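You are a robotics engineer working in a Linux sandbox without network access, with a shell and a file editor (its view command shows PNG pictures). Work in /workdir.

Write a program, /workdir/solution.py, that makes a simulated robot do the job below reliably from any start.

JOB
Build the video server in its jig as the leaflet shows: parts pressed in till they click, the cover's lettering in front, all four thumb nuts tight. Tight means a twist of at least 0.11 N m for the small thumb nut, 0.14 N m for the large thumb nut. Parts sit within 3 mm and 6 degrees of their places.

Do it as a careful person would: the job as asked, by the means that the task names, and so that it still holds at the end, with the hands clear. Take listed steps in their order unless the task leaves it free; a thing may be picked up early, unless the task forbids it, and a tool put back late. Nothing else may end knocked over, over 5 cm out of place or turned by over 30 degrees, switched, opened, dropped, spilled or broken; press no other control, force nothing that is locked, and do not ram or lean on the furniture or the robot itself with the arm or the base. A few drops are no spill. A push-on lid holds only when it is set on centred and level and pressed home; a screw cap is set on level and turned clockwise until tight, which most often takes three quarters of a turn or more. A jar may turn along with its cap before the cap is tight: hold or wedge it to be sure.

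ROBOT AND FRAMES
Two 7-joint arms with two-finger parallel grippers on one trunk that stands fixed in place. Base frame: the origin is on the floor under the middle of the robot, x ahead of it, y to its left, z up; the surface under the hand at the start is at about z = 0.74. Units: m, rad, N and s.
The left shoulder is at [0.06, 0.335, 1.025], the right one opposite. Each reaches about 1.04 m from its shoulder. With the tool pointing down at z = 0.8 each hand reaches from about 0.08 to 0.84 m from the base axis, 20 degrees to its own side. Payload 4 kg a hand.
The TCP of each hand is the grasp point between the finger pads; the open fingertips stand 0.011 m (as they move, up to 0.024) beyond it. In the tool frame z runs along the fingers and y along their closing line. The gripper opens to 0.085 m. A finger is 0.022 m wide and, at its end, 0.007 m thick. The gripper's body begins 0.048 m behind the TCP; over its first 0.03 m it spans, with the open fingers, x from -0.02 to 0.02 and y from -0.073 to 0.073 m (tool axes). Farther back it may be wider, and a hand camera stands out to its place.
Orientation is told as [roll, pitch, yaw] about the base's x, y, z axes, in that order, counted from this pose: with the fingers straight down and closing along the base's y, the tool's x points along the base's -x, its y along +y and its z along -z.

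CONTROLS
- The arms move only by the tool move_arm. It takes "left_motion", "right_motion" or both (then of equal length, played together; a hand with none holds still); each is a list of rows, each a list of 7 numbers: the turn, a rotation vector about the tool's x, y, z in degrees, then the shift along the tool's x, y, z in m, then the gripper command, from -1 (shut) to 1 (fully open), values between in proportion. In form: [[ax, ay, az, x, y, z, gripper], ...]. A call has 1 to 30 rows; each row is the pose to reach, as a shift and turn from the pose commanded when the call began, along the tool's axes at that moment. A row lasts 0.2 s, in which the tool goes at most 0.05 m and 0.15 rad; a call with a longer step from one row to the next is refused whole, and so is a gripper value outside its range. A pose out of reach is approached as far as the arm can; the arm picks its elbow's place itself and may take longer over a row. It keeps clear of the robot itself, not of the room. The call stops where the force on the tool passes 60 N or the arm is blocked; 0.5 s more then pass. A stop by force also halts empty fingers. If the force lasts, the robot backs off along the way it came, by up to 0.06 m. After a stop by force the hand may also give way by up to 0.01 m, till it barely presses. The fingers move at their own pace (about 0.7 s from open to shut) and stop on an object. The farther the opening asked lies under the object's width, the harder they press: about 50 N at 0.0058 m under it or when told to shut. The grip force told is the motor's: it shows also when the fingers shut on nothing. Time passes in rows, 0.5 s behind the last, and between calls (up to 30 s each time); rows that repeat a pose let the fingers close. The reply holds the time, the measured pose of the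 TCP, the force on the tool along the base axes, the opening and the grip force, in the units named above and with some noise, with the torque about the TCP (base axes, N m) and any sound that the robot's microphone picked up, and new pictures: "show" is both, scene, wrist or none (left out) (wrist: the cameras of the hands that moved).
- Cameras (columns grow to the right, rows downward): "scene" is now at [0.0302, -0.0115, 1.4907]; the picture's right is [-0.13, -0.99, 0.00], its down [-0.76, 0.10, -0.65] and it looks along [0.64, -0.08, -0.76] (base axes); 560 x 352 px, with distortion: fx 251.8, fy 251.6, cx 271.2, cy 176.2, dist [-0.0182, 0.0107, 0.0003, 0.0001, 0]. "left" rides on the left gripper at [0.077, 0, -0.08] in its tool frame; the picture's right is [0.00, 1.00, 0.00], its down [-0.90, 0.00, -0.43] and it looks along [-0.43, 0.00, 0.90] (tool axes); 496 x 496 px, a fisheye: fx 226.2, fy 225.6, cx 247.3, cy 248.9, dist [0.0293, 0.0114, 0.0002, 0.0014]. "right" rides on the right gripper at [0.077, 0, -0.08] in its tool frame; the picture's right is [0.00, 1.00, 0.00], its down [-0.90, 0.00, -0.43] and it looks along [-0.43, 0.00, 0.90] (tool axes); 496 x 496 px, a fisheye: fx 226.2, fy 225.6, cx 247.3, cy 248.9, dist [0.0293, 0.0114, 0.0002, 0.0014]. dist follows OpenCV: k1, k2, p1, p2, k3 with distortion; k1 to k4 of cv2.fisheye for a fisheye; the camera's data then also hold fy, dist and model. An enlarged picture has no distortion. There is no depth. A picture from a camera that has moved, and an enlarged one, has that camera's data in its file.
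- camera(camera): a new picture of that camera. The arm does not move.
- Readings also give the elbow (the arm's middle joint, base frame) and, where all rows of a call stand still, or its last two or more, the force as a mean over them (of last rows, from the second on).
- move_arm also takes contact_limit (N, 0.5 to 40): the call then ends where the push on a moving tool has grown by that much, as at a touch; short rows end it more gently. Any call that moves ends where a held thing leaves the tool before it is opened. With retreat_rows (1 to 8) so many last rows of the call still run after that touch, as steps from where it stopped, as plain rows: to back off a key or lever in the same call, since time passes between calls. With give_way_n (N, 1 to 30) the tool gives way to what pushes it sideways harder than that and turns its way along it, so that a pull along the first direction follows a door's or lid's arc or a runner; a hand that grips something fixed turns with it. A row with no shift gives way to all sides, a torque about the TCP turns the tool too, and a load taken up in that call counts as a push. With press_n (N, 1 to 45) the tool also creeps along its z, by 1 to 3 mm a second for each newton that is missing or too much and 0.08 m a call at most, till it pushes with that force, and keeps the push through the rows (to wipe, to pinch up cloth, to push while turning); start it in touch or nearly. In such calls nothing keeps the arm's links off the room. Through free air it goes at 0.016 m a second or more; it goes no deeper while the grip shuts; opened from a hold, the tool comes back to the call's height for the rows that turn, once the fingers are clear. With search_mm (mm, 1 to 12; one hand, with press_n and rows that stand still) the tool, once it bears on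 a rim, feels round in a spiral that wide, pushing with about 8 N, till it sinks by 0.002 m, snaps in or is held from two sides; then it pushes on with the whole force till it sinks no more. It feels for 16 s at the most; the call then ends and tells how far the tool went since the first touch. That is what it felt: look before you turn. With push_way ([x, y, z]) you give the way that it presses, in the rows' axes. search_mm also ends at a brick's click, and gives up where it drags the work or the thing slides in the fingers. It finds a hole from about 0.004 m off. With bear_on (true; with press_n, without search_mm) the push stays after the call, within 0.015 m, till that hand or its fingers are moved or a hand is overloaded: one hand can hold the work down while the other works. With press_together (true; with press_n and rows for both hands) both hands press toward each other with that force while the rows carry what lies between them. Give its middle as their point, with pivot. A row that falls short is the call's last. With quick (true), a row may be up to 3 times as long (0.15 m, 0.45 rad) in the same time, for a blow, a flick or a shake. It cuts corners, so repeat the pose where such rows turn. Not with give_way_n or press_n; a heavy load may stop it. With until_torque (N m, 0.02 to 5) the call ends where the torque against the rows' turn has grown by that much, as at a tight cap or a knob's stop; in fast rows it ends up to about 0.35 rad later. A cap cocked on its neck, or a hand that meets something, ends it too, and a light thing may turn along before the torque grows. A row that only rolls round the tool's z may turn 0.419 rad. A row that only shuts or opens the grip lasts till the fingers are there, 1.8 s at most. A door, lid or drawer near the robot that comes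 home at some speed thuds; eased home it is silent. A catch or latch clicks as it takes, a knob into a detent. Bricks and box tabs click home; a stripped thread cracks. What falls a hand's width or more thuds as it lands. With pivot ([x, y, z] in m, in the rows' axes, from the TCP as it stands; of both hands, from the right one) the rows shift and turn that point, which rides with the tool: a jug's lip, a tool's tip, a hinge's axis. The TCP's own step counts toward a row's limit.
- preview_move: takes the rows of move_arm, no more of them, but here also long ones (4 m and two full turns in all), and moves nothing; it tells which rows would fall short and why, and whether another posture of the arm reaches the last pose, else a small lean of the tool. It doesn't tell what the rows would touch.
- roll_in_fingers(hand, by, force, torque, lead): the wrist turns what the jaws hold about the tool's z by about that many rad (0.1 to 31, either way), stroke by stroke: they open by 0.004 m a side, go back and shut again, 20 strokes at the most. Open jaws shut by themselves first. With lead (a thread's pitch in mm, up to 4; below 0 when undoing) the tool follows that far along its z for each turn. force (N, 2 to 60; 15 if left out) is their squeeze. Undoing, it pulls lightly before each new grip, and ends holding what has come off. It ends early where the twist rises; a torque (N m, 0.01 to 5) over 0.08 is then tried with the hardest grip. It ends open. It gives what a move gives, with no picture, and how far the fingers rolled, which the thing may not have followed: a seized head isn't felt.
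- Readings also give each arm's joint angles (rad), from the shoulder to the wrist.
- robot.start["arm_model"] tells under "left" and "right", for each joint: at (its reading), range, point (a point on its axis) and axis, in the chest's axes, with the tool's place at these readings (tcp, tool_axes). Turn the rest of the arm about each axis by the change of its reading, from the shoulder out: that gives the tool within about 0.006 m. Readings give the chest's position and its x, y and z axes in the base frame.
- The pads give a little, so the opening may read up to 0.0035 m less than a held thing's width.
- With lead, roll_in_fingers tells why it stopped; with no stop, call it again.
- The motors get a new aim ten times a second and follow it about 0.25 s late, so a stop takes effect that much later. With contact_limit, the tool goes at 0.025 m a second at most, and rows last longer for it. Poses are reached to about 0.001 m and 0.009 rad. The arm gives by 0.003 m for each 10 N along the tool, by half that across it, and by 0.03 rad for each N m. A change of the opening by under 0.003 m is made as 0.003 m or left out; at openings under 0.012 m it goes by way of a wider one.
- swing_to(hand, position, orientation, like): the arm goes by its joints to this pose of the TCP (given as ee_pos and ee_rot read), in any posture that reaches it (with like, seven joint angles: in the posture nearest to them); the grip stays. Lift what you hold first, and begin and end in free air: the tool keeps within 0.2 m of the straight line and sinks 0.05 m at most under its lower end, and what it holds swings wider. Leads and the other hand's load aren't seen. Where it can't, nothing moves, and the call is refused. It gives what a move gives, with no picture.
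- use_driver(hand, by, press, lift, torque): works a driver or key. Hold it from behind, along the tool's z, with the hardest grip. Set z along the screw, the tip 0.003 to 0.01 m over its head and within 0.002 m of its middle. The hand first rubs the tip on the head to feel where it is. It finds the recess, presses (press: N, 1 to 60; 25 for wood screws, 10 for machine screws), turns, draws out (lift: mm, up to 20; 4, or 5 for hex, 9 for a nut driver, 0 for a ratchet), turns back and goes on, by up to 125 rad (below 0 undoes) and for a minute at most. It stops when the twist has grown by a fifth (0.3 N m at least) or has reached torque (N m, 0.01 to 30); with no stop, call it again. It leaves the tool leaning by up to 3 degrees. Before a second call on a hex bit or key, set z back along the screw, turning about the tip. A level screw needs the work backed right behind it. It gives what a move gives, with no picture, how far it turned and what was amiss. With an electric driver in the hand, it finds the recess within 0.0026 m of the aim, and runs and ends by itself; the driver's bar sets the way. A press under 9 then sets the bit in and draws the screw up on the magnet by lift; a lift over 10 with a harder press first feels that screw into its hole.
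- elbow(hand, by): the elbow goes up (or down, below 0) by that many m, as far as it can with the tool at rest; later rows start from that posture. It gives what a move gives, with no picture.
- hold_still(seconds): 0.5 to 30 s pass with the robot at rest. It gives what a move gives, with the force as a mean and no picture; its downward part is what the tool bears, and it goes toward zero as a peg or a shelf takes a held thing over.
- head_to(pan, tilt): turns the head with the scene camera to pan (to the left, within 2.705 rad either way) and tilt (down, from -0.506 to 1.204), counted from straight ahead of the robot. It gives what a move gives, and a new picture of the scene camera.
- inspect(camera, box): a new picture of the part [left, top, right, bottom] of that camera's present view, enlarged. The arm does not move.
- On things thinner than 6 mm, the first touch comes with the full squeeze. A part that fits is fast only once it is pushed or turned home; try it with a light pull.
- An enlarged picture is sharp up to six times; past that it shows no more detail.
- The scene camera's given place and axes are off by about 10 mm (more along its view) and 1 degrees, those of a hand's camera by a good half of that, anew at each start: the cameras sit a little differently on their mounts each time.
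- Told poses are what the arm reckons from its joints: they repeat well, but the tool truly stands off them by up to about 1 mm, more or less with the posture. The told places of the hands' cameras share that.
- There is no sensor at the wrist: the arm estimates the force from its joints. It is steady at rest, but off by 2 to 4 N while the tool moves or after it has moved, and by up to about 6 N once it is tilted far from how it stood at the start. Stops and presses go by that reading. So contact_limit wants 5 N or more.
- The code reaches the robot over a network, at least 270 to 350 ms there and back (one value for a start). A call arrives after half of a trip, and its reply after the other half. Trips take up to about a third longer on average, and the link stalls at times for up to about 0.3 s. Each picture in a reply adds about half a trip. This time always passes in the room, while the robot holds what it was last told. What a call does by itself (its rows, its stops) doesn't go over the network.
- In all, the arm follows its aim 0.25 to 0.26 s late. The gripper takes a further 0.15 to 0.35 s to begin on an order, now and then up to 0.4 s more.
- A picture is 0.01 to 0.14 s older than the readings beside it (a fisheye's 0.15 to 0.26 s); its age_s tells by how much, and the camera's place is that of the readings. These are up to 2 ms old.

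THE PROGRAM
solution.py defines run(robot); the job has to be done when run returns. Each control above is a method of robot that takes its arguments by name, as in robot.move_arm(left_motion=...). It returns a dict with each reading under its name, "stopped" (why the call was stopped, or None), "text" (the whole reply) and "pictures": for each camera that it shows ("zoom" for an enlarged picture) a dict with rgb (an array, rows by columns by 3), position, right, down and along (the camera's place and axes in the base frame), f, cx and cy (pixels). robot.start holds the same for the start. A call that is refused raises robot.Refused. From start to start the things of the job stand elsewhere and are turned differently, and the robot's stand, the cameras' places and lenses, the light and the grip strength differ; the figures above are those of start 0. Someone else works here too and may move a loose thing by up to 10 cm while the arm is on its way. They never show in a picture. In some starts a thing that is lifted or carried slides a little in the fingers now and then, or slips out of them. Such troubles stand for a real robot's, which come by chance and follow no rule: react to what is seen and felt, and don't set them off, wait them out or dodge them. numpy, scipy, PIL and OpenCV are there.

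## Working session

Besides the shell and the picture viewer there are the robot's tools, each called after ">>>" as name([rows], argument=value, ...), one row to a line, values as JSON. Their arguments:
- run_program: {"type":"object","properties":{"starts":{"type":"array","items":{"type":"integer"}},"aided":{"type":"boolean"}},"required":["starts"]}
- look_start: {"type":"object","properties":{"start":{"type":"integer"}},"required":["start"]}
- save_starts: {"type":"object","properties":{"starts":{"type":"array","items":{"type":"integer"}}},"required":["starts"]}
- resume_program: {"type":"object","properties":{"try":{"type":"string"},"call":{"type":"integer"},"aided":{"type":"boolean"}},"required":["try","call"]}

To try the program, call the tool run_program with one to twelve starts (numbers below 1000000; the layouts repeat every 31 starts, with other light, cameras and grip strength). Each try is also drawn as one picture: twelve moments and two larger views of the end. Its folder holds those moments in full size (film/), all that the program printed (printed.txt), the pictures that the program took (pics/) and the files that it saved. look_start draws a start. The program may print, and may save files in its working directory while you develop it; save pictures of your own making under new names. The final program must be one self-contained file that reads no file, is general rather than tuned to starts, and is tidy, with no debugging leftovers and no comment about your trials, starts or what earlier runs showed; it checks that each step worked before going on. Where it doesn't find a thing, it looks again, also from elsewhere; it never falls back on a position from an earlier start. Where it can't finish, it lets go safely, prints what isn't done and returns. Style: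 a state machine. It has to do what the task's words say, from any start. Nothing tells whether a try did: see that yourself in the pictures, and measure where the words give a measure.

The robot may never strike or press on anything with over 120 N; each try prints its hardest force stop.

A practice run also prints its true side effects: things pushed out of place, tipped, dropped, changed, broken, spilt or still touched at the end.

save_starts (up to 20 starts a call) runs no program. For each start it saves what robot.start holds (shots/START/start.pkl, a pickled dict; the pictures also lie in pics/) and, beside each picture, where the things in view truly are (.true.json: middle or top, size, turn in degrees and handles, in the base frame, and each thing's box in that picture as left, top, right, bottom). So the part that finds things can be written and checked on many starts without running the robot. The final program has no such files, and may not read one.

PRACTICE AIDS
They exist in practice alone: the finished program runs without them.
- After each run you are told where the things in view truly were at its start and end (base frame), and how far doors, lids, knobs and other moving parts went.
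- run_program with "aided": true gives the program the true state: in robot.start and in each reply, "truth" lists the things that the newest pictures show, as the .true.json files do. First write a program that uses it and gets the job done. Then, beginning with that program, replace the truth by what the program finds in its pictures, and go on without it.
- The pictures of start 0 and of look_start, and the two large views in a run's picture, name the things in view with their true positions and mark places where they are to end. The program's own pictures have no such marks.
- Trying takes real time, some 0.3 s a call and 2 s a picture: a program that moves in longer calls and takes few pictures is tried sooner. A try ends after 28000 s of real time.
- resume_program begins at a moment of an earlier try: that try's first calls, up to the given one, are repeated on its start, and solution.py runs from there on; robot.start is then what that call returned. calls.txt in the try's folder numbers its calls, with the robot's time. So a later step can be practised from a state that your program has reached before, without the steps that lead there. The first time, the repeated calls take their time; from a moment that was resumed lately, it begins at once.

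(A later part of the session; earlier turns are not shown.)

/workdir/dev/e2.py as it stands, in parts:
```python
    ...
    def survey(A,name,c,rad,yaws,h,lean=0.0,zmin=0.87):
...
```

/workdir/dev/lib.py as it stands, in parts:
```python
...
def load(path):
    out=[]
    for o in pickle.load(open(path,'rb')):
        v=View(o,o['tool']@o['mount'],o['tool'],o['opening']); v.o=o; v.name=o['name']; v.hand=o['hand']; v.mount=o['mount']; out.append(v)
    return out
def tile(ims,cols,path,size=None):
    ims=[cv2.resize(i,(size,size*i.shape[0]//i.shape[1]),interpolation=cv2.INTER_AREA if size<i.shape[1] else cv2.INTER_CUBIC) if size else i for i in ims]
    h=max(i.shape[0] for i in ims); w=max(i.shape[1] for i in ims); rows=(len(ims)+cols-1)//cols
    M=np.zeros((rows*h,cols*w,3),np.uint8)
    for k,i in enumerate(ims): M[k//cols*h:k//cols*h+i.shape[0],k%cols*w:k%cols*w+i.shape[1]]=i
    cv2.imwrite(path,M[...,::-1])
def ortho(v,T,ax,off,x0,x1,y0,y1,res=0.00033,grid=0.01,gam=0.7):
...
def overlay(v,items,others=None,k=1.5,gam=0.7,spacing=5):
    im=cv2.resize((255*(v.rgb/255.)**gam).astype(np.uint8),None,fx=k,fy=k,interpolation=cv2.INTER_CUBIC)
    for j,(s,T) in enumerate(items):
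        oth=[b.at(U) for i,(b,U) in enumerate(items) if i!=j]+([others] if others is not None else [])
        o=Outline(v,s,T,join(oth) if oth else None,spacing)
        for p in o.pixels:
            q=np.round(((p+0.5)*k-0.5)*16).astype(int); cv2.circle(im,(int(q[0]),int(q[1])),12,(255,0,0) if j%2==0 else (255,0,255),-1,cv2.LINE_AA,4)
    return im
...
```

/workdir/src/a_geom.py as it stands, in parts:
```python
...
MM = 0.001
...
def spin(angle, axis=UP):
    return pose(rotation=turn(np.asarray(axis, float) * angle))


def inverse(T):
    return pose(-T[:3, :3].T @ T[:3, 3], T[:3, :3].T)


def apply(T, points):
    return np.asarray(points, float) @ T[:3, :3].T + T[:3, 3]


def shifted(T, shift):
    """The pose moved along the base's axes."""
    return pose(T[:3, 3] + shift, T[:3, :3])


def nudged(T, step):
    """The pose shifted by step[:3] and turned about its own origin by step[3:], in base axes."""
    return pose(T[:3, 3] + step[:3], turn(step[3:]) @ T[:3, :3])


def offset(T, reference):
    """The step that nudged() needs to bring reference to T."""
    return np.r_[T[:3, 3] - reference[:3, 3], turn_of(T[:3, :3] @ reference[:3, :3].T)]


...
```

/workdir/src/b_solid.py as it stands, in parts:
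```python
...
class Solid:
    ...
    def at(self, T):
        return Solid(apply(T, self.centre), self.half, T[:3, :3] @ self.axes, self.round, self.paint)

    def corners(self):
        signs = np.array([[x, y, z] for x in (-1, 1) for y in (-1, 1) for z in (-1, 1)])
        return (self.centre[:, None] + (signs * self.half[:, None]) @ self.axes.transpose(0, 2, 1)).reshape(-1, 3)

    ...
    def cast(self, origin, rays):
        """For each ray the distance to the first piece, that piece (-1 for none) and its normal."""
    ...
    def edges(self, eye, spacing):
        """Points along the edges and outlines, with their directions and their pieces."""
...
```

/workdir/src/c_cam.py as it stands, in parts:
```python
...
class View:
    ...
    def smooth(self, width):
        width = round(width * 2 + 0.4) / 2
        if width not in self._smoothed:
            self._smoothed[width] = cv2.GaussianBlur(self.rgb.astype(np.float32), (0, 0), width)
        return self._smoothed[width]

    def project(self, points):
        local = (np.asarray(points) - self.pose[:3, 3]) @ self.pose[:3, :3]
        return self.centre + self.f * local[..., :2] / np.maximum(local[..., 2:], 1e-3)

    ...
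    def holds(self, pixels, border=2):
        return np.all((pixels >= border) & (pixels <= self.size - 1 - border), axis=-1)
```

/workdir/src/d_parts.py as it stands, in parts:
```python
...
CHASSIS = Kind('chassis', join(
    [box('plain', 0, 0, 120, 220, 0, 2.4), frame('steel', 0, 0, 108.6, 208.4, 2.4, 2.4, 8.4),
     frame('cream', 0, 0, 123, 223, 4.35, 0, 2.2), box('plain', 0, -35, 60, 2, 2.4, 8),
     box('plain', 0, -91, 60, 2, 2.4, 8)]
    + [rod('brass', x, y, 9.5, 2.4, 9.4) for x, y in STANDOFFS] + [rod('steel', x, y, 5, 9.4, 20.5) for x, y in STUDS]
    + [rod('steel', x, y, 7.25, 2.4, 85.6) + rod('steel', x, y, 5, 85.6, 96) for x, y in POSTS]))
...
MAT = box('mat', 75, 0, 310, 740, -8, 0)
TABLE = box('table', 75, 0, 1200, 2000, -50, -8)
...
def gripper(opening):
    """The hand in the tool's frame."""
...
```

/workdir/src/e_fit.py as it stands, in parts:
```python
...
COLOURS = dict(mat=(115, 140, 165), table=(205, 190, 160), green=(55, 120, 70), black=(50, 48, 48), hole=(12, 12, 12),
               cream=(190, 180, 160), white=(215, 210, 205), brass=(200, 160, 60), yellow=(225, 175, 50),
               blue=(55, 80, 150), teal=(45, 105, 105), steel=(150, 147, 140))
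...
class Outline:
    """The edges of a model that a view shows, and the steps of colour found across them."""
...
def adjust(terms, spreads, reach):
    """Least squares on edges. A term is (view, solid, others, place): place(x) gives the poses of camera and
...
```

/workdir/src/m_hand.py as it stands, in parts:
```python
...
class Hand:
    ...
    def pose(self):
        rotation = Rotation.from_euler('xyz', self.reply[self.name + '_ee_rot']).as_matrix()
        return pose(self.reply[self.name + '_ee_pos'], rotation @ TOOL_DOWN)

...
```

View /workdir/v/a.png

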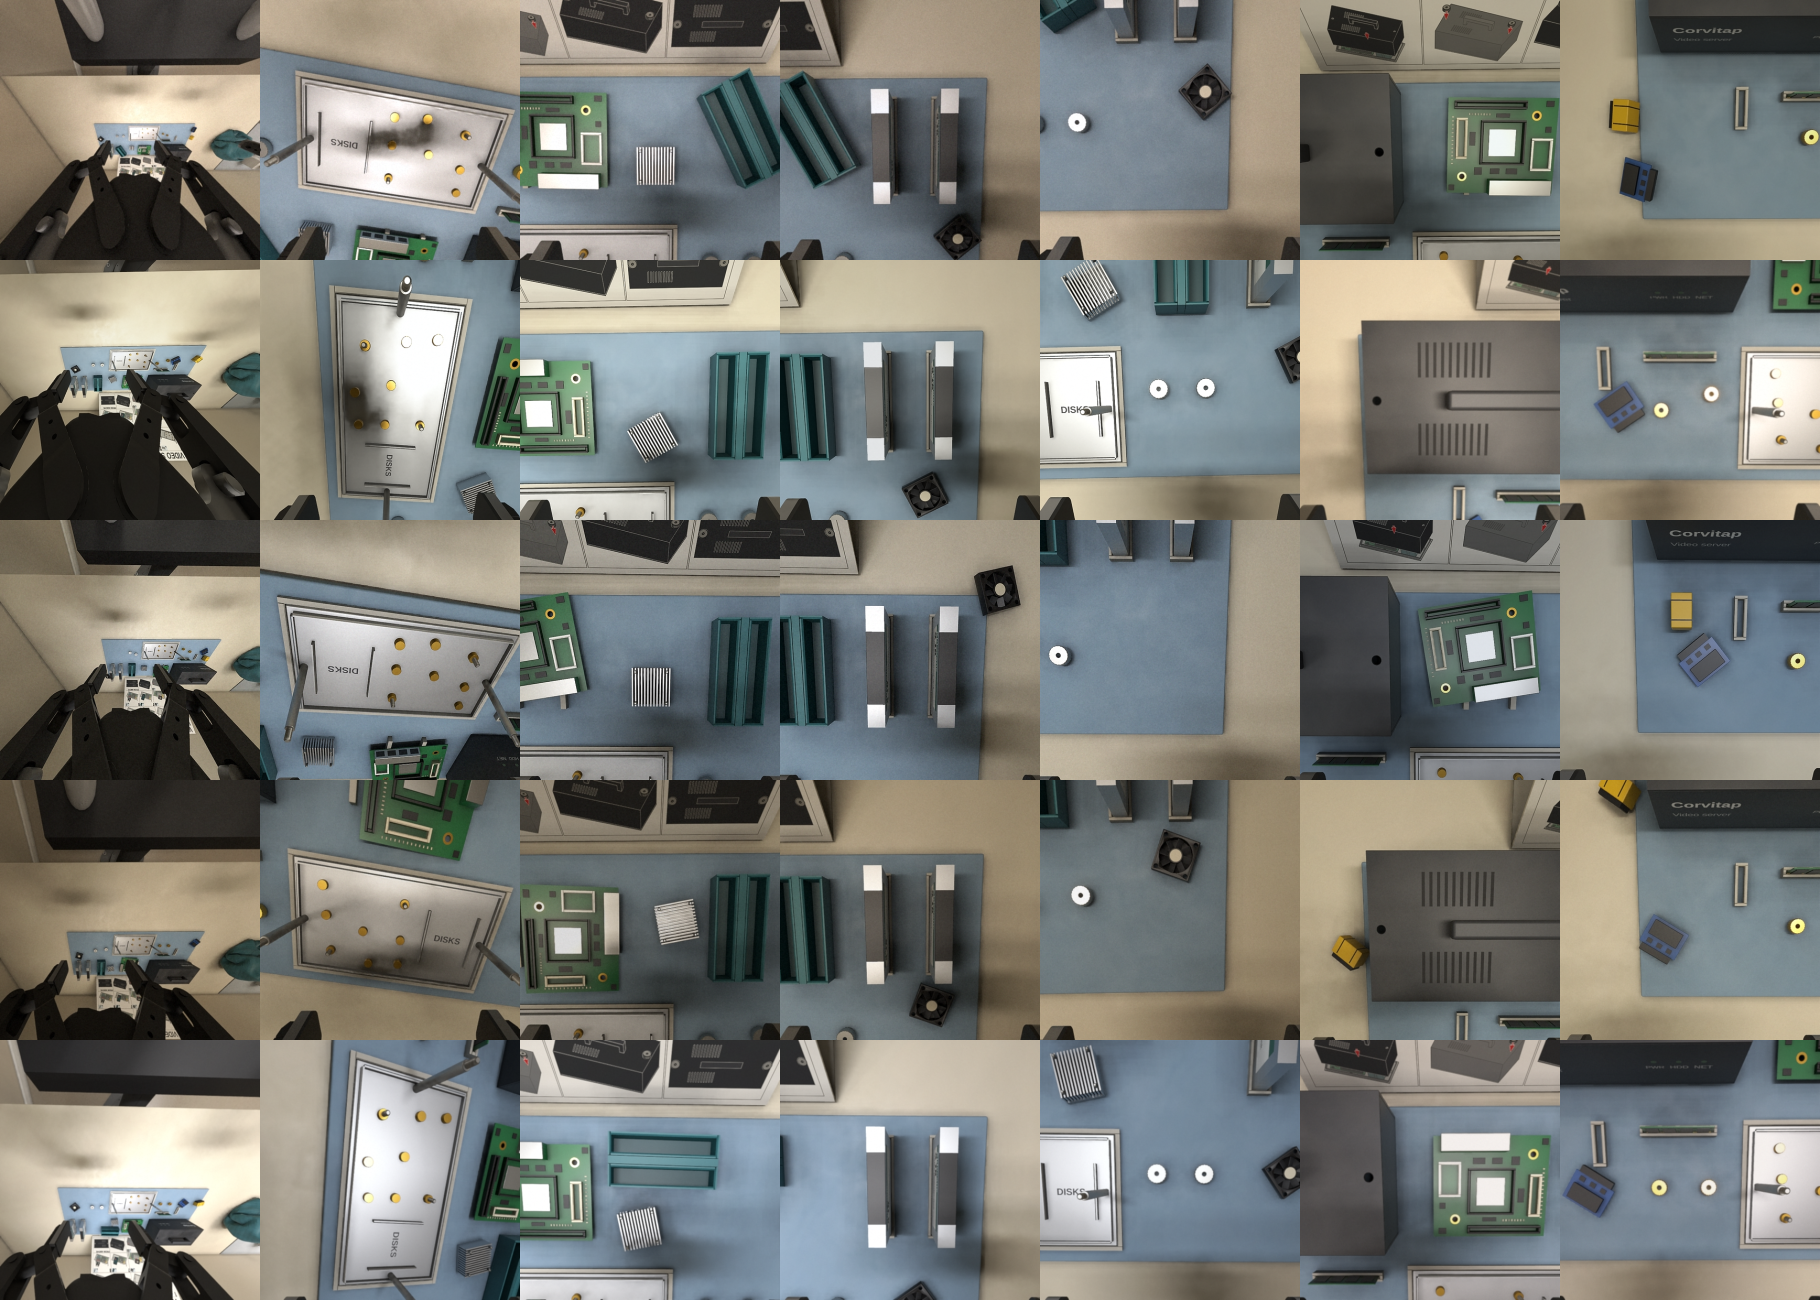

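```bash
cd /workdir; cat > src/f_find.py <<'E'


# ---------------------------------------------------------------- finding models by their colours

# For each paint, ranges of tone: mean and spread of log brightness, of red against blue, and of green.
TONES = dict(
    mat=[(5.0, -0.31, 0.0, 0.3, 0.07, 0.03)],
    table=[(5.2, 0.25, 0.03, 0.3, 0.08, 0.03)],
    green=[(4.6, -0.1, 0.4, 0.4, 0.15, 0.2)],
    black=[(4.1, 0.0, 0.0, 0.5, 0.07, 0.04)],
    hole=[(3.7, 0.0, 0.0, 0.6, 0.1, 0.05)],
    cream=[(5.0, 0.15, 0.01, 0.35, 0.08, 0.03)],
    white=[(5.2, 0.1, 0.01, 0.35, 0.08, 0.03)],
    brass=[(5.0, 0.8, 0.2, 0.4, 0.3, 0.1), (5.5, 0.2, 0.05, 0.15, 0.2, 0.08)],
    yellow=[(4.9, 0.9, 0.15, 0.4, 0.25, 0.1)],
    blue=[(4.6, -0.65, -0.1, 0.4, 0.2, 0.06)],
    teal=[(4.3, -0.45, 0.25, 0.5, 0.2, 0.1)],
    steel=[(5.1, 0.03, 0.0, 0.5, 0.09, 0.03), (4.7, -0.2, 0.0, 0.35, 0.12, 0.03)])
PAINTS = list(TONES)
STRAY = -3.5


def tone(rgb):
    red, green, blue = np.moveaxis(rgb, -1, 0)
    light = (red + green + blue) / 3 + 15
    return np.stack([np.log(light), (red - blue) / light, (green - (red + blue) / 2) / light], -1)


def likelihood(tones, paint):
    """Log likelihood of these tones for a paint, against tones of any sort."""
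    ranges = [-0.5 * np.square((tones - t[:3]) / t[3:]).sum(-1) - np.log(np.prod(t[3:]) / 0.03)
              for t in np.float32(TONES[paint])]
    return np.max(ranges, 0)


def pixel_grid(low, high, count):
    us, vs = (np.linspace(a, b, 2 * count + 1)[1::2] for a, b in zip(low, high))
    return np.stack(np.meshgrid(us, vs), -1).reshape(-1, 2)


def paints_seen(view, solid, count=62):
    """The paint that the solid shows at each cell of a coarse grid over the view."""
    piece = solid.cast(view.pose[:3, 3], view.rays(pixel_grid((0, 0), view.size, count)))[1]
    return np.where(piece < 0, 'none', solid.paint[piece]).reshape(count, count)


def balanced(view, seen):
    """The picture at half size, scaled so that mat or table have their usual colour."""
    coarse = cv2.resize(view.rgb, seen.shape, interpolation=cv2.INTER_AREA)
    ground = 'mat' if 3 * (seen == 'mat').sum() > (seen == 'table').sum() else 'table'
    gain = np.ones(3)
    if (seen == ground).sum() > 40:
        gain = np.array(COLOURS[ground]) / (np.median(coarse[seen == ground], 0) + 1)
    return np.float32(cv2.resize(view.rgb, None, fx=0.5, fy=0.5, interpolation=cv2.INTER_AREA) * gain)


class Evidence:
    """For each paint, how much better it explains each pixel of a view than the known things do."""

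    def __init__(self, view, known):
        self.view, self.known = view, known
        seen = paints_seen(view, known)
        tones = tone(balanced(view, seen))
        maps = np.stack([likelihood(tones, paint) for paint in PAINTS])

        def region(paint):
            wide = cv2.dilate(np.uint8(seen == paint), np.ones((3, 3), np.uint8))
            return cv2.resize(wide, tones.shape[1::-1], interpolation=cv2.INTER_NEAREST) > 0

        explained = np.maximum(np.max([maps[PAINTS.index(paint)] for paint in ('mat', 'table')], 0) - 3, -1.0)
        for paint in set(seen.ravel()):
            shown = {'plain': 'steel'}.get(paint, paint)
            if shown in PAINTS:
                explained = np.where(region(paint), np.maximum(explained, maps[PAINTS.index(shown)]), explained)
        self.maps = np.tanh((maps - explained) / 3) * ~(region('hand') | region('print'))

    def of(self, solid):
        return self.maps[[PAINTS.index(paint) for paint in set(solid.paint) & set(PAINTS)]].max(0)

    def score(self, solid, shifts, rim):
        """Summed evidence for the solid at each of these shifts, and the area that it rests on."""
        view, eye = self.view, self.view.pose[:3, 3]
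        outline = view.project(solid.corners())
        border = 0.12 * np.ptp(outline, axis=0).mean()
        low, high = outline.min(0) - border, outline.max(0) + border
        rays = view.rays(pixel_grid(low, high, 20))
        depth, piece, _ = solid.cast(eye, rays)
        inside = piece >= 0
        if not inside.any():
            return np.zeros(len(shifts)), 0.0
        around = (cv2.dilate(np.uint8(inside).reshape(20, 20), np.ones((5, 5), np.uint8)).ravel() > 0) & ~inside
        depth[around] = depth[inside].mean()
        used = inside | around
        paints = np.array([PAINTS.index({'plain': 'steel'}.get(paint, paint)) for paint in solid.paint])
        pixels = view.project(eye + rays[used] * depth[used, None] + shifts[:, None])
        u, v = np.moveaxis(np.clip(pixels, 0, view.size - 1).astype(int) // 2, -1, 0)
        values = np.where(inside[used], self.maps[paints[piece[used]], v, u], rim[v, u]) * view.holds(pixels)
        area = np.prod(high - low) / 400 * (depth[inside].mean() / view.f) ** 2
        return values.sum(1) * area, inside.sum() * area


def scan(evidences, solid, guesses, span, step):
    """Slides each guess over its level. Returns (summed evidence, mean evidence, pose), the best first."""
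    steps = np.arange(-round(span / step), round(span / step) + 1) * step
    shifts = np.stack(np.meshgrid(steps, steps, [0.0]), -1).reshape(-1, 3)
    rims = [-0.5 * np.maximum(evidence.of(solid), 0) for evidence in evidences]
    results = []
    for T in guesses:
        totals, areas = zip(*(evidence.score(solid.at(T), shifts, rim) for evidence, rim in zip(evidences, rims)))
        total = np.sum(totals, 0)
        results.append((total.max(), total.max() / (sum(areas) + 1e-9), shifted(T, shifts[total.argmax()])))
    return sorted(results, key=lambda result: -result[0])
E
cat > dev/c1.py <<'E'
from lib import *
from scipy.optimize import least_squares
def solve_mount(sights,mount,C):
    def res(x):
        M,T=mount@nudged(np.eye(4),x[:6]),nudged(C,x[6:])
        r=[offset(inverse(tool@M)@T,seen)/[3e-4,3e-4,6e-4,.003,.003,.002] for tool,seen in sights]
        return np.concatenate(r+[x/[.008,.008,.008,.012,.012,.012,.05,.05,.02,.002,.002,.1]])
    s=least_squares(res,np.zeros(12),loss='soft_l1',f_scale=2,x_scale=1e-3)
    return mount@nudged(np.eye(4),s.x[:6]),nudged(C,s.x[6:]),res(s.x)[:-12].reshape(-1,6)
if __name__=='__main__':
  cal={}; ims=[]
  for s in (0,1,3,4,5,8,10,12,16,18):
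    V=load(f'runs/010_start{s}/survey.pkl')
    t=[t for t in V[0].o['truth'] if t['name']=='server chassis'][0]
    C0=pose([*t['centre'][:2],0.748])
    for h in ('right','left'):
        sights=[]; sc=[]; t0=time.time()
        for v in V:
            if v.name!='cal' or v.hand!=h: continue
            ground=(MAT+TABLE).at(C0); hand=gripper(v.opening).at(v.tool)
            E=Evidence(v,ground+hand)
            tot,mean,T=scan([E],CHASSIS.solid,[C0@spin(a) for a in(-.03,0,.03)],0.024,0.003)[0]
            cam=v.pose.copy()
            x,score=adjust([(v,CHASSIS.solid,ground+hand,lambda x:(cam,nudged(T,x)))],[.005,.005,.008,.02,.02,.03],0.005)
            sights.append((v.tool,inverse(cam)@nudged(T,x))); sc.append((round(mean,2),round(score,2)))
            if score<0.5: ims.append(overlay(v,[(CHASSIS.solid,nudged(T,x))],k=1))
        M,C,r=solve_mount(sights,v.mount if v.hand==h else V[1].mount,C0)
        cal[s,h]=(M,C)
        print(s,h,np.round(offset(C,C0)*1000,1),np.round(offset(inverse(V[1].mount)@M,np.eye(4))*1000,1),'res',np.round(np.sqrt((r**2).mean(0)),1),[b for a,b in sc],round(time.time()-t0,1))
  pickle.dump(cal,open('dev/cal10.pkl','wb'))
  if ims: tile(ims[:12],4,'v/a.png',400)
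E
python3 dev/c1.py | sed 's/np.float64//g'
```

```text
0 right [-22.6  -3.2  46.3   1.9  -4.7  14.8] [ -2.8  19.9 -48.4   0.5   1.9  -7.5] res [12.8 26.7  8.7  1.5  3.   6. ] [0.83, 0.14, 0.15, 0.2, 0.69, 0.78] 0.9
0 left [-1.  -0.   4.4 -0.6  0.5 -1.8] [-3.9 -4.8 -5.2  1.7  2.   6.9] res [28.9 41.3  5.4  0.6  2.   8.1] [0.1, 0.85, 0.84, 0.22, 0.76, 0.78] 0.9
1 right [-0.8  3.6 -4.7  2.4 -4.2 -1.3] [-2.8 -7.7  5.2  5.3 -4.8  6. ] res [30.3 17.9 13.2  5.6  5.6  6.1] [0.48, 0.45, 0.54, 0.13, 0.41, 0.78] 0.9
1 left [-0.1  0.4  2.2 -0.  -1.2 -1.7] [ 2.1 -1.6 -0.6 -1.   5.6 10.3] res [32.5 14.5  0.9  0.7  0.8  4. ] [0.82, 0.18, 0.84, 0.85, 0.78, 0.78] 0.9
3 right [ 0.4  0.4 -0.5  2.4  0.1 -1.6] [  3.9   1.8  -0.6  -6.8   1.6 -11. ] res [34.2  3.4  0.5  2.6  1.3  2.2] [0.84, 0.74, 0.8, 0.18, 0.69, 0.76] 0.9
3 left [-14.7   5.7  33.5   1.1  -0.7  -2.6] [ -1.6  18.4 -32.4  -0.2   4.3   8.8] res [43.5 30.9 10.2  2.8  2.1  3.5] [0.82, 0.16, 0.07, 0.15, 0.77, 0.79] 0.9
4 right [-4.  -1.3  5.8 -0.4  2.1  5.1] [-0.9  7.3 -7.2 -3.9 -3.2  6.1] res [26.  29.7  8.2  2.8  3.2 10.5] [0.85, 0.8, 0.13, 0.17, 0.75, 0.82] 0.9
4 left [-15.1   2.5  23.4  -1.4   0.6  -3.1] [ -2.8   8.1 -24.9   3.2  -2.4   1.5] res [18.5 24.   8.1  1.2  1.4  1.9] [0.79, 0.15, 0.19, 0.24, 0.7, 0.75] 0.9
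5 right [ 0.3  0.3  0.2  1.4 -4.1 13.9] [-1.3  1.1 -5.5  6.9  0.5 -2.7] res [29.2  1.8  3.7  1.3  1.4  4.9] [0.84, 0.76, 0.82, 0.16, 0.77, 0.78] 0.8
5 left [-2.3  1.2  8.5 -1.2 -1.6 -5.1] [-2.4  8.7 -3.5 11.1 -9.   3.1] res [36.4 39.3 10.4  2.1  2.7  6.3] [0.81, 0.1, 0.84, 0.11, 0.76, 0.79] 0.9
8 right [ 1.   1.5  1.   1.6 -1.8  7.5] [ 3.9  1.9  8.6 -8.7  3.7  1.3] res [37.8  3.5  4.   0.7  0.9  1.7] [0.83, 0.83, 0.83, 0.13, 0.77, 0.8] 0.9
8 left [-0.3  2.   3.7 -5.2  1.9  3.8] [ -0.7   2.7 -14.5  -9.9  -1.4  -8.7] res [14.  24.9  9.4  2.9  1.7  8.5] [0.77, 0.69, 0.13, 0.49, 0.53, 0.8] 0.8
10 right [-0.3 -0.  -0.1 -1.2 -0.8  1.2] [-1.  -1.5  6.4 -3.8  7.5 -1.3] res [0.6 0.5 0.3 0.3 0.6 0.3] [0.85, 0.84, 0.83, 0.86, 0.79, 0.8] 0.8
10 left [ 0.2  0.5  0.7 -1.1  1.6  0.2] [-4.   2.7  8.1  1.9  9.   2.1] res [37.  11.   9.3  1.   1.2  0.8] [0.83, 0.58, 0.85, 0.2, 0.78, 0.8] 0.9
12 right [-0.3  0.4  1.3 -0.1 -0.5  6.3] [-3.2  2.1  0.3 -2.9  1.6  3.8] res [28.7  0.9  0.7  0.4  0.8  0.3] [0.82, 0.81, 0.8, 0.18, 0.75, 0.78] 0.8
12 left [-18.2   8.8  54.    2.4  -1.1 -14.3] [ -2.9  25.5 -51.3   3.9  -8.8  13.6] res [ 9.3 27.3  8.7  0.8  3.   2.7] [0.14, 0.18, 0.84, 0.17, 0.75, 0.78] 0.9
16 right [ 0.3 -0.4 -0.8  1.7 -0.3  3.4] [  1.8   0.7  -1.7  -1.3   2.8 -11.9] res [32.3  2.2  0.5  1.2  1.2  6. ] [0.85, 0.8, 0.84, 0.17, 0.78, 0.79] 0.8
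16 left [-18.9   3.9  33.6   2.2  -7.2 -12.4] [  1.8  10.6 -33.4  -6.3  -0.6  16.3] res [16.  24.   6.1  2.5  2.2  3.3] [0.81, 0.21, 0.16, 0.26, 0.75, 0.78] 0.9
18 right [-1.8 -0.5 -0.7 -0.4 -0.3 -5.8] [-4.4 -2.1  3.4 -1.9  9.6  2.8] res [28.1  1.2  4.8  4.3  4.5  5.4] [0.82, 0.79, 0.79, 0.15, 0.52, 0.76] 0.8
18 left [-18.6 -17.2  11.6   1.7  -2.   -2.8] [  4.2   0.1 -15.3  -4.8  -5.8   5.5] res [36.9 22.5 11.8  1.8  1.8 10.2] [0.37, 0.1, 0.17, 0.1, 0.7, 0.17] 0.9
```

```bash
cd /workdir; cat >> src/f_find.py <<'E'


def edge_maps(view, slack):
    """For eight directions, how plain an edge of that direction is within slack pixels of each pixel."""
    image = view.smooth(1.0)
    across, down = (cv2.Sobel(image, cv2.CV_32F, *order, scale=0.25) for order in ((1, 0), (0, 1)))
    xx, xy, yy = (across * across).sum(2), (across * down).sum(2), (down * down).sum(2)
    power = (xx + yy) / (image.mean(2) + 25) ** 2
    strength, angle = power / (power + 0.12 ** 2), np.arctan2(2 * xy, xx - yy)
    kernel = np.ones((2 * slack + 1,) * 2, np.uint8)
    return np.stack([cv2.dilate(strength * np.maximum(np.cos(angle - k * math.pi / 4), 0) ** 2, kernel)
                     for k in range(8)])


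def snap(evidences, solid, T, span, swing, step=2 * MM):
    """Slides and turns the solid a little over its level till its edges meet the most edges of the pictures."""
    steps = np.arange(-round(span / step), round(span / step) + 1) * step
    shifts = np.stack(np.meshgrid(steps, steps, [0.0]), -1).reshape(-1, 1, 3)
    middle = solid.at(T).corners().mean(0)
    count = math.ceil(swing * np.linalg.norm((solid.at(T).corners() - middle)[:, :2], axis=1).max() / step)
    turns = [pose(middle) @ spin(a) @ pose(-middle) @ T for a in np.arange(-count, count + 1) * swing / max(count, 1)]
    totals = np.zeros((len(turns), len(shifts)))
    for evidence in evidences:
        view = evidence.view
        outline = Outline(view, solid, T, evidence.known, 8.0)
        if len(outline):
            maps = evidence.edges(round(0.5 * step * view.f / np.linalg.norm(middle - view.pose[:3, 3])))
            bins = np.round(np.arctan2(*outline.across.T[::-1]) * 8 / math.pi).astype(int) % 8
            every = slice(None, None, 1 + len(outline) // 250)
            for total, turned in zip(totals, turns):
                pixels = view.project(apply(turned, outline.points[every]) + shifts)
                u, v = np.moveaxis(np.clip(pixels + 0.5, 0, view.size - 1).astype(int), -1, 0)
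                total += (maps[bins[every], v, u] * view.holds(pixels)).sum(1) * every.step
    best_turn, best_shift = np.unravel_index(totals.argmax(), totals.shape)
    return shifted(turns[best_turn], shifts[best_shift, 0])
E
python3 - <<'E'
s=open('/workdir/src/f_find.py').read()
s=s.replace('''    def of(self, solid):''','''    def edges(self, slack):
        if slack not in self._edges:
            self._edges[slack] = edge_maps(self.view, slack)
        return self._edges[slack]

    def of(self, solid):''').replace("self.view, self.known = view, known","self.view, self.known, self._edges = view, known, {}")
open('/workdir/src/f_find.py','w').write(s)
s=open('/workdir/dev/c1.py').read()
s=s.replace("tot,mean,T=scan([E],CHASSIS.solid,[C0@spin(a) for a in(-.03,0,.03)],0.024,0.003)[0]","mean=0; T=snap([E],CHASSIS.solid,C0,0.03,0.05,0.003)")
open('/workdir/dev/c1.py','w').write(s)
E
python3 dev/c1.py | sed 's/np.float64//g'
```

```text
0 right [ 1.4 -0.2 -0.3  0.2 -1.5 -0.8] [-3.8  2.7 -3.4  1.1 -8.   1.4] res [0.7 0.6 0.6 0.7 1.1 1.6] [0.83, 0.75, 0.8, 0.79, 0.69, 0.78] 1.2
0 left [ 0.3 -0.6  2.  -0.6 -1.4 -1.4] [-3.7 -6.3 -2.9  0.8 -0.7  6.8] res [0.7 0.5 0.3 0.4 0.3 0.3] [0.82, 0.85, 0.84, 0.85, 0.76, 0.79] 1.2
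1 right [-0.1  1.   1.5  0.9 -0.7  0.8] [  0.9  -3.8   8.8  10.2 -10.1   3.3] res [2.4 3.1 5.4 6.1 2.9 2. ] [0.82, 0.54, 0.7, 0.54, 0.6, 0.78] 1.1
1 left [ 0.4  0.4  0.7 -0.5 -1.2  1.4] [ 2.4 -2.7  0.5 -2.3  6.2  8.5] res [0.4 0.6 0.4 0.3 0.2 0.3] [0.82, 0.86, 0.84, 0.85, 0.78, 0.79] 1.2
3 right [ 0.9  0.4 -0.7  0.4 -0.2  2.4] [  3.2   2.2  -0.4  -6.4   5.8 -15.5] res [0.3 0.5 0.2 0.6 0.8 0.7] [0.83, 0.8, 0.8, 0.81, 0.69, 0.76] 1.1
3 left [ 0.6 -0.1  2.  -1.  -1.  -0. ] [-0.5  7.2  2.   4.6  4.5  6.2] res [1.2 1.1 0.3 0.4 0.2 0.5] [0.82, 0.86, 0.85, 0.85, 0.77, 0.79] 1.2
4 right [-0.7 -0.3 -0.8  0.4 -0.   6.7] [-0.8  4.2 -0.4 -4.9 -1.4  8.1] res [0.6 0.5 0.3 0.8 0.8 0.5] [0.85, 0.79, 0.84, 0.82, 0.75, 0.82] 1.2
4 left [ 0.2  0.2  2.2 -0.6 -0.6 -0.8] [ 0.9  3.4 -0.6  3.3  0.2  0.9] res [0.6 0.7 0.5 0.3 0.1 0.4] [0.79, 0.81, 0.81, 0.8, 0.7, 0.75] 1.2
5 right [ 0.7  0.4 -0.4  1.7 -0.9  7.1] [ 0.2  1.3 -5.1  8.3 -4.9  1.9] res [0.6 1.1 0.6 1.1 1.4 0.7] [0.84, 0.76, 0.82, 0.82, 0.77, 0.78] 1.1
5 left [-0.2  0.   1.2 -0.   0.8 -0.6] [-2.8  4.6  3.4 12.7 -6.2  1.5] res [0.7 0.7 0.5 0.3 0.1 0.8] [0.81, 0.84, 0.84, 0.84, 0.76, 0.79] 1.2
8 right [ 1.4  2.   0.2  3.1 -2.   6.8] [ 4.4  1.6  9.7 -7.5  3.   3.3] res [0.5 0.6 0.5 0.4 0.4 0.4] [0.84, 0.83, 0.83, 0.84, 0.77, 0.8] 1.2
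8 left [ 0.7  1.   0.3  0.4  2.3 -7.7] [ -1.3   1.  -12.7 -11.3  -1.1   1.4] res [1.4 1.4 3.3 3.5 2.2 2.9] [0.77, 0.64, 0.54, 0.67, 0.74, 0.66] 1.1
10 right [-0.3 -0.  -0.1 -1.2 -0.7  0.8] [-1.  -1.5  6.4 -3.7  7.4 -0.9] res [0.6 0.5 0.3 0.3 0.5 0.3] [0.85, 0.84, 0.83, 0.86, 0.79, 0.8] 1.2
10 left [ 0.1  0.4  1.5 -0.4 -0.4 -0.7] [-4.7  2.5  7.5  1.6  9.6  3.5] res [0.3 0.3 0.2 0.4 0.1 0.3] [0.83, 0.85, 0.85, 0.85, 0.77, 0.8] 1.2
12 right [ 0.   0.5  0.9  0.3 -0.7  5.6] [-3.1  2.1  0.6 -2.4  2.   4.3] res [0.2 0.7 0.3 0.3 0.4 0.3] [0.82, 0.81, 0.79, 0.82, 0.75, 0.78] 1.2
12 left [ 0.3  0.5  1.6  0.4 -0.7  0.6] [-3.2 -1.7 -1.6  1.7 -0.9 -1. ] res [0.2 0.7 0.3 0.3 0.1 0.3] [0.81, 0.85, 0.84, 0.85, 0.75, 0.78] 1.2
16 right [ 0.7 -0.6 -0.7  1.7 -1.1  0.7] [  1.8   0.6  -1.8  -2.9   3.4 -10.4] res [0.6 0.1 0.3 0.7 0.8 0.7] [0.85, 0.8, 0.84, 0.83, 0.78, 0.79] 1.1
16 left [ 0.   0.1  1.5 -0.4 -0.3 -1.9] [ 5.7  0.5  2.  -5.2  2.8  3.2] res [0.6 0.5 0.2 0.3 0.1 0.4] [0.81, 0.84, 0.83, 0.84, 0.75, 0.78] 1.2
18 right [-1.  -0.1 -0.3 -0.1  0.1 -1. ] [-4.3 -2.4  4.  -1.7 13.6 -3.1] res [0.8 1.  0.4 0.3 0.4 0.3] [0.82, 0.79, 0.79, 0.79, 0.7, 0.76] 1.1
18 left [ 0.9  0.3  0.3 -1.3 -4.7  7.7] [ 0.1  0.7 13.4 -7.1  3.4 -4.9] res [1.7 1.5 3.1 1.8 1.6 1.6] [0.79, 0.6, 0.8, 0.57, 0.7, 0.68] 1.2
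```

```bash
cd /workdir; python3 - <<'E'
s=open('/workdir/dev/c1.py').read()
a=s.index("        sights=[]; sc=[]"); b=s.index("        cal[s,h]")
s=s[:a]+'''        t0=time.time(); M=V[1].mount; C=C0
        for span in (0.03,0.008,0.003):
          sights=[]; sc=[]
          for v in V:
            if v.name!='cal' or v.hand!=h: continue
            v.pose=cam=v.tool@M
            ground=(MAT+TABLE).at(C); hand=gripper(v.opening).at(v.tool)
            E=Evidence(v,ground+hand)
            mean=0; T=snap([E],CHASSIS.solid,C,span,span*1.6,0.003 if span>.01 else .002)
            x,score=adjust([(v,CHASSIS.solid,ground+hand,lambda x:(cam,nudged(T,x)))],[.005,.005,.012,.02,.02,.03],min(0.008,span*.6))
            sights.append((v.tool,inverse(cam)@nudged(T,x))); sc.append((round(mean,2),round(score,2)))
          M,C,r=solve_mount(sights,V[1].mount,C)
'''+s[b:]
open('/workdir/dev/c1.py','w').write(s)
E
python3 dev/c1.py | sed 's/np.float64//g'
cat >> dev/lib.py <<'E'
def load10(s):
    cal=pickle.load(open('/workdir/dev/cal10.pkl','rb')); V=load(f'/workdir/runs/010_start{s}/survey.pkl')
    for v in V: v.pose=v.tool@cal[s,v.hand][0]
    return V,cal[s,'right'][1]
E
cat > dev/t.py <<'E'
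from lib import *
ims=[]
V,C=load10(12); ims.append(ortho(V[17],C,(1,0),0.010,-0.07,0.13,0.07,0.33,res=0.0005)); ims.append(ortho(V[3],C,(1,0),0.010,-0.07,0.13,0.07,0.33,res=0.0005))
V,C=load10(10); ims.append(ortho(V[17],C,(1,0),0.010,-0.07,0.13,0.07,0.33,res=0.0005))
V,C=load10(4); ims.append(ortho(V[18],C,(1,0),0.086,0.16,0.36,0.07,0.33,res=0.0005))
tile(ims,4,'v/a.png')
E
python3 dev/t.py
```

```text
0 right [ 1.5 -0.2  0.9 -0.2 -2.2  2.1] [-3.9  3.7 -4.6  3.1 -6.7 -0.2] res [0.6 0.3 0.5 0.4 0.4 1.2] [0.82, 0.81, 0.8, 0.82, 0.73, 0.77] 3.1
0 left [ 0.3 -0.6  2.  -0.8 -1.9 -2. ] [-3.7 -6.4 -2.9  0.6 -0.8  7.3] res [0.7 0.5 0.3 0.3 0.3 0.3] [0.82, 0.85, 0.84, 0.85, 0.75, 0.79] 3.2
1 right [ 0.2  0.4  1.  -0.  -2.9  2.8] [  1.9  -5.2  11.9   5.5 -13.6  -1.4] res [0.3 0.5 0.3 0.3 0.4 0.2] [0.82, 0.79, 0.79, 0.8, 0.75, 0.77] 3.1
1 left [ 0.4  0.4  0.7 -0.7 -1.8  1.1] [ 2.3 -2.8  0.5 -2.4  6.4  8.9] res [0.4 0.6 0.4 0.2 0.2 0.3] [0.82, 0.86, 0.84, 0.85, 0.78, 0.78] 3.3
3 right [ 0.9  0.3  0.8  0.2 -0.2 -1. ] [  3.5   2.7  -1.6  -6.5   4.2 -12. ] res [0.4 0.6 0.4 0.3 0.5 0.3] [0.81, 0.81, 0.79, 0.81, 0.73, 0.78] 3.2
3 left [ 0.6 -0.1  1.9 -1.5 -1.4  0.7] [-0.6  7.1  2.   4.5  5.1  5.7] res [1.2 1.1 0.3 0.3 0.2 0.4] [0.82, 0.86, 0.85, 0.85, 0.76, 0.79] 3.2
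4 right [-0.7 -0.3  0.1  0.1  0.   4.5] [-0.7  4.6 -1.1 -4.4 -2.4 10.3] res [0.5 0.4 0.4 0.2 0.5 0.3] [0.83, 0.84, 0.82, 0.85, 0.79, 0.81] 3.0
4 left [ 0.2  0.2  2.2 -0.8 -0.9  0. ] [ 0.9  3.4 -0.5  3.4  0.5  0.1] res [0.7 0.7 0.5 0.3 0.1 0.5] [0.79, 0.81, 0.81, 0.8, 0.71, 0.75] 3.2
5 right [0.7 0.4 0.8 0.9 0.1 4.1] [ 0.5  2.5 -6.4 10.6 -6.5  5.6] res [0.6 0.8 0.3 0.3 0.5 0.4] [0.83, 0.82, 0.82, 0.85, 0.79, 0.8] 3.0
5 left [-0.2  0.   1.2 -0.   1.2  0. ] [-2.8  4.7  3.4 13.1 -6.   0.9] res [0.7 0.7 0.5 0.3 0.2 0.8] [0.81, 0.84, 0.84, 0.84, 0.76, 0.79] 3.3
8 right [ 1.4  2.   0.2  4.2 -2.6  5.4] [ 4.4  1.5  9.7 -7.8  2.7  4.7] res [0.5 0.6 0.5 0.3 0.3 0.2] [0.84, 0.83, 0.83, 0.84, 0.77, 0.8] 3.2
8 left [ 0.6  1.4  1.4  2.3 -0.5  0. ] [ -3.3   0.9 -15.3 -12.7   7.3  -3.2] res [0.7 0.6 0.5 0.3 0.2 0.2] [0.81, 0.83, 0.83, 0.83, 0.73, 0.78] 2.9
10 right [-0.3 -0.  -0.1 -1.8 -1.1  2.5] [-1.1 -1.5  6.4 -3.9  8.3 -2.4] res [0.6 0.5 0.3 0.3 0.5 0.3] [0.85, 0.84, 0.83, 0.86, 0.79, 0.8] 3.0
10 left [ 0.1  0.4  1.4 -0.5 -0.6 -0.6] [-4.8  2.5  7.5  1.5  9.9  3.5] res [0.3 0.3 0.2 0.4 0.2 0.3] [0.83, 0.86, 0.85, 0.85, 0.77, 0.8] 3.1
12 right [ 0.   0.5  0.9  0.4 -1.2  5.2] [-3.1  2.1  0.6 -2.5  2.   4.7] res [0.2 0.7 0.3 0.4 0.4 0.3] [0.82, 0.81, 0.8, 0.82, 0.74, 0.78] 2.9
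12 left [ 0.3  0.5  1.6  0.6 -1.   0. ] [-3.1 -1.7 -1.6  1.7 -1.3 -0.5] res [0.2 0.7 0.3 0.3 0.1 0.3] [0.81, 0.85, 0.84, 0.85, 0.74, 0.78] 3.0
16 right [ 0.7 -0.6  0.3  0.7 -1.  -1.4] [ 1.9  1.1 -2.7 -2.5  2.8 -7.9] res [0.3 0.1 0.2 0.2 0.6 0.3] [0.84, 0.83, 0.83, 0.85, 0.8, 0.81] 2.8
16 left [ 0.   0.1  1.5 -0.5 -0.4 -2.1] [ 5.7  0.5  2.  -5.3  2.9  3.5] res [0.6 0.5 0.2 0.3 0.1 0.4] [0.81, 0.84, 0.83, 0.84, 0.75, 0.78] 3.0
18 right [-1.  -0.1 -0.3 -0.   0.2 -1.2] [-4.3 -2.5  4.  -1.8 13.8 -2.8] res [0.8 1.  0.4 0.3 0.5 0.3] [0.82, 0.79, 0.79, 0.79, 0.7, 0.76] 2.9
18 left [ 0.6  0.4  2.1 -1.2 -2.  -0.7] [  1.8   0.4  13.4 -12.   -4.    1.7] res [0.5 0.7 0.2 0.2 0.3 0.5] [0.8, 0.81, 0.81, 0.81, 0.71, 0.76] 3.0
```

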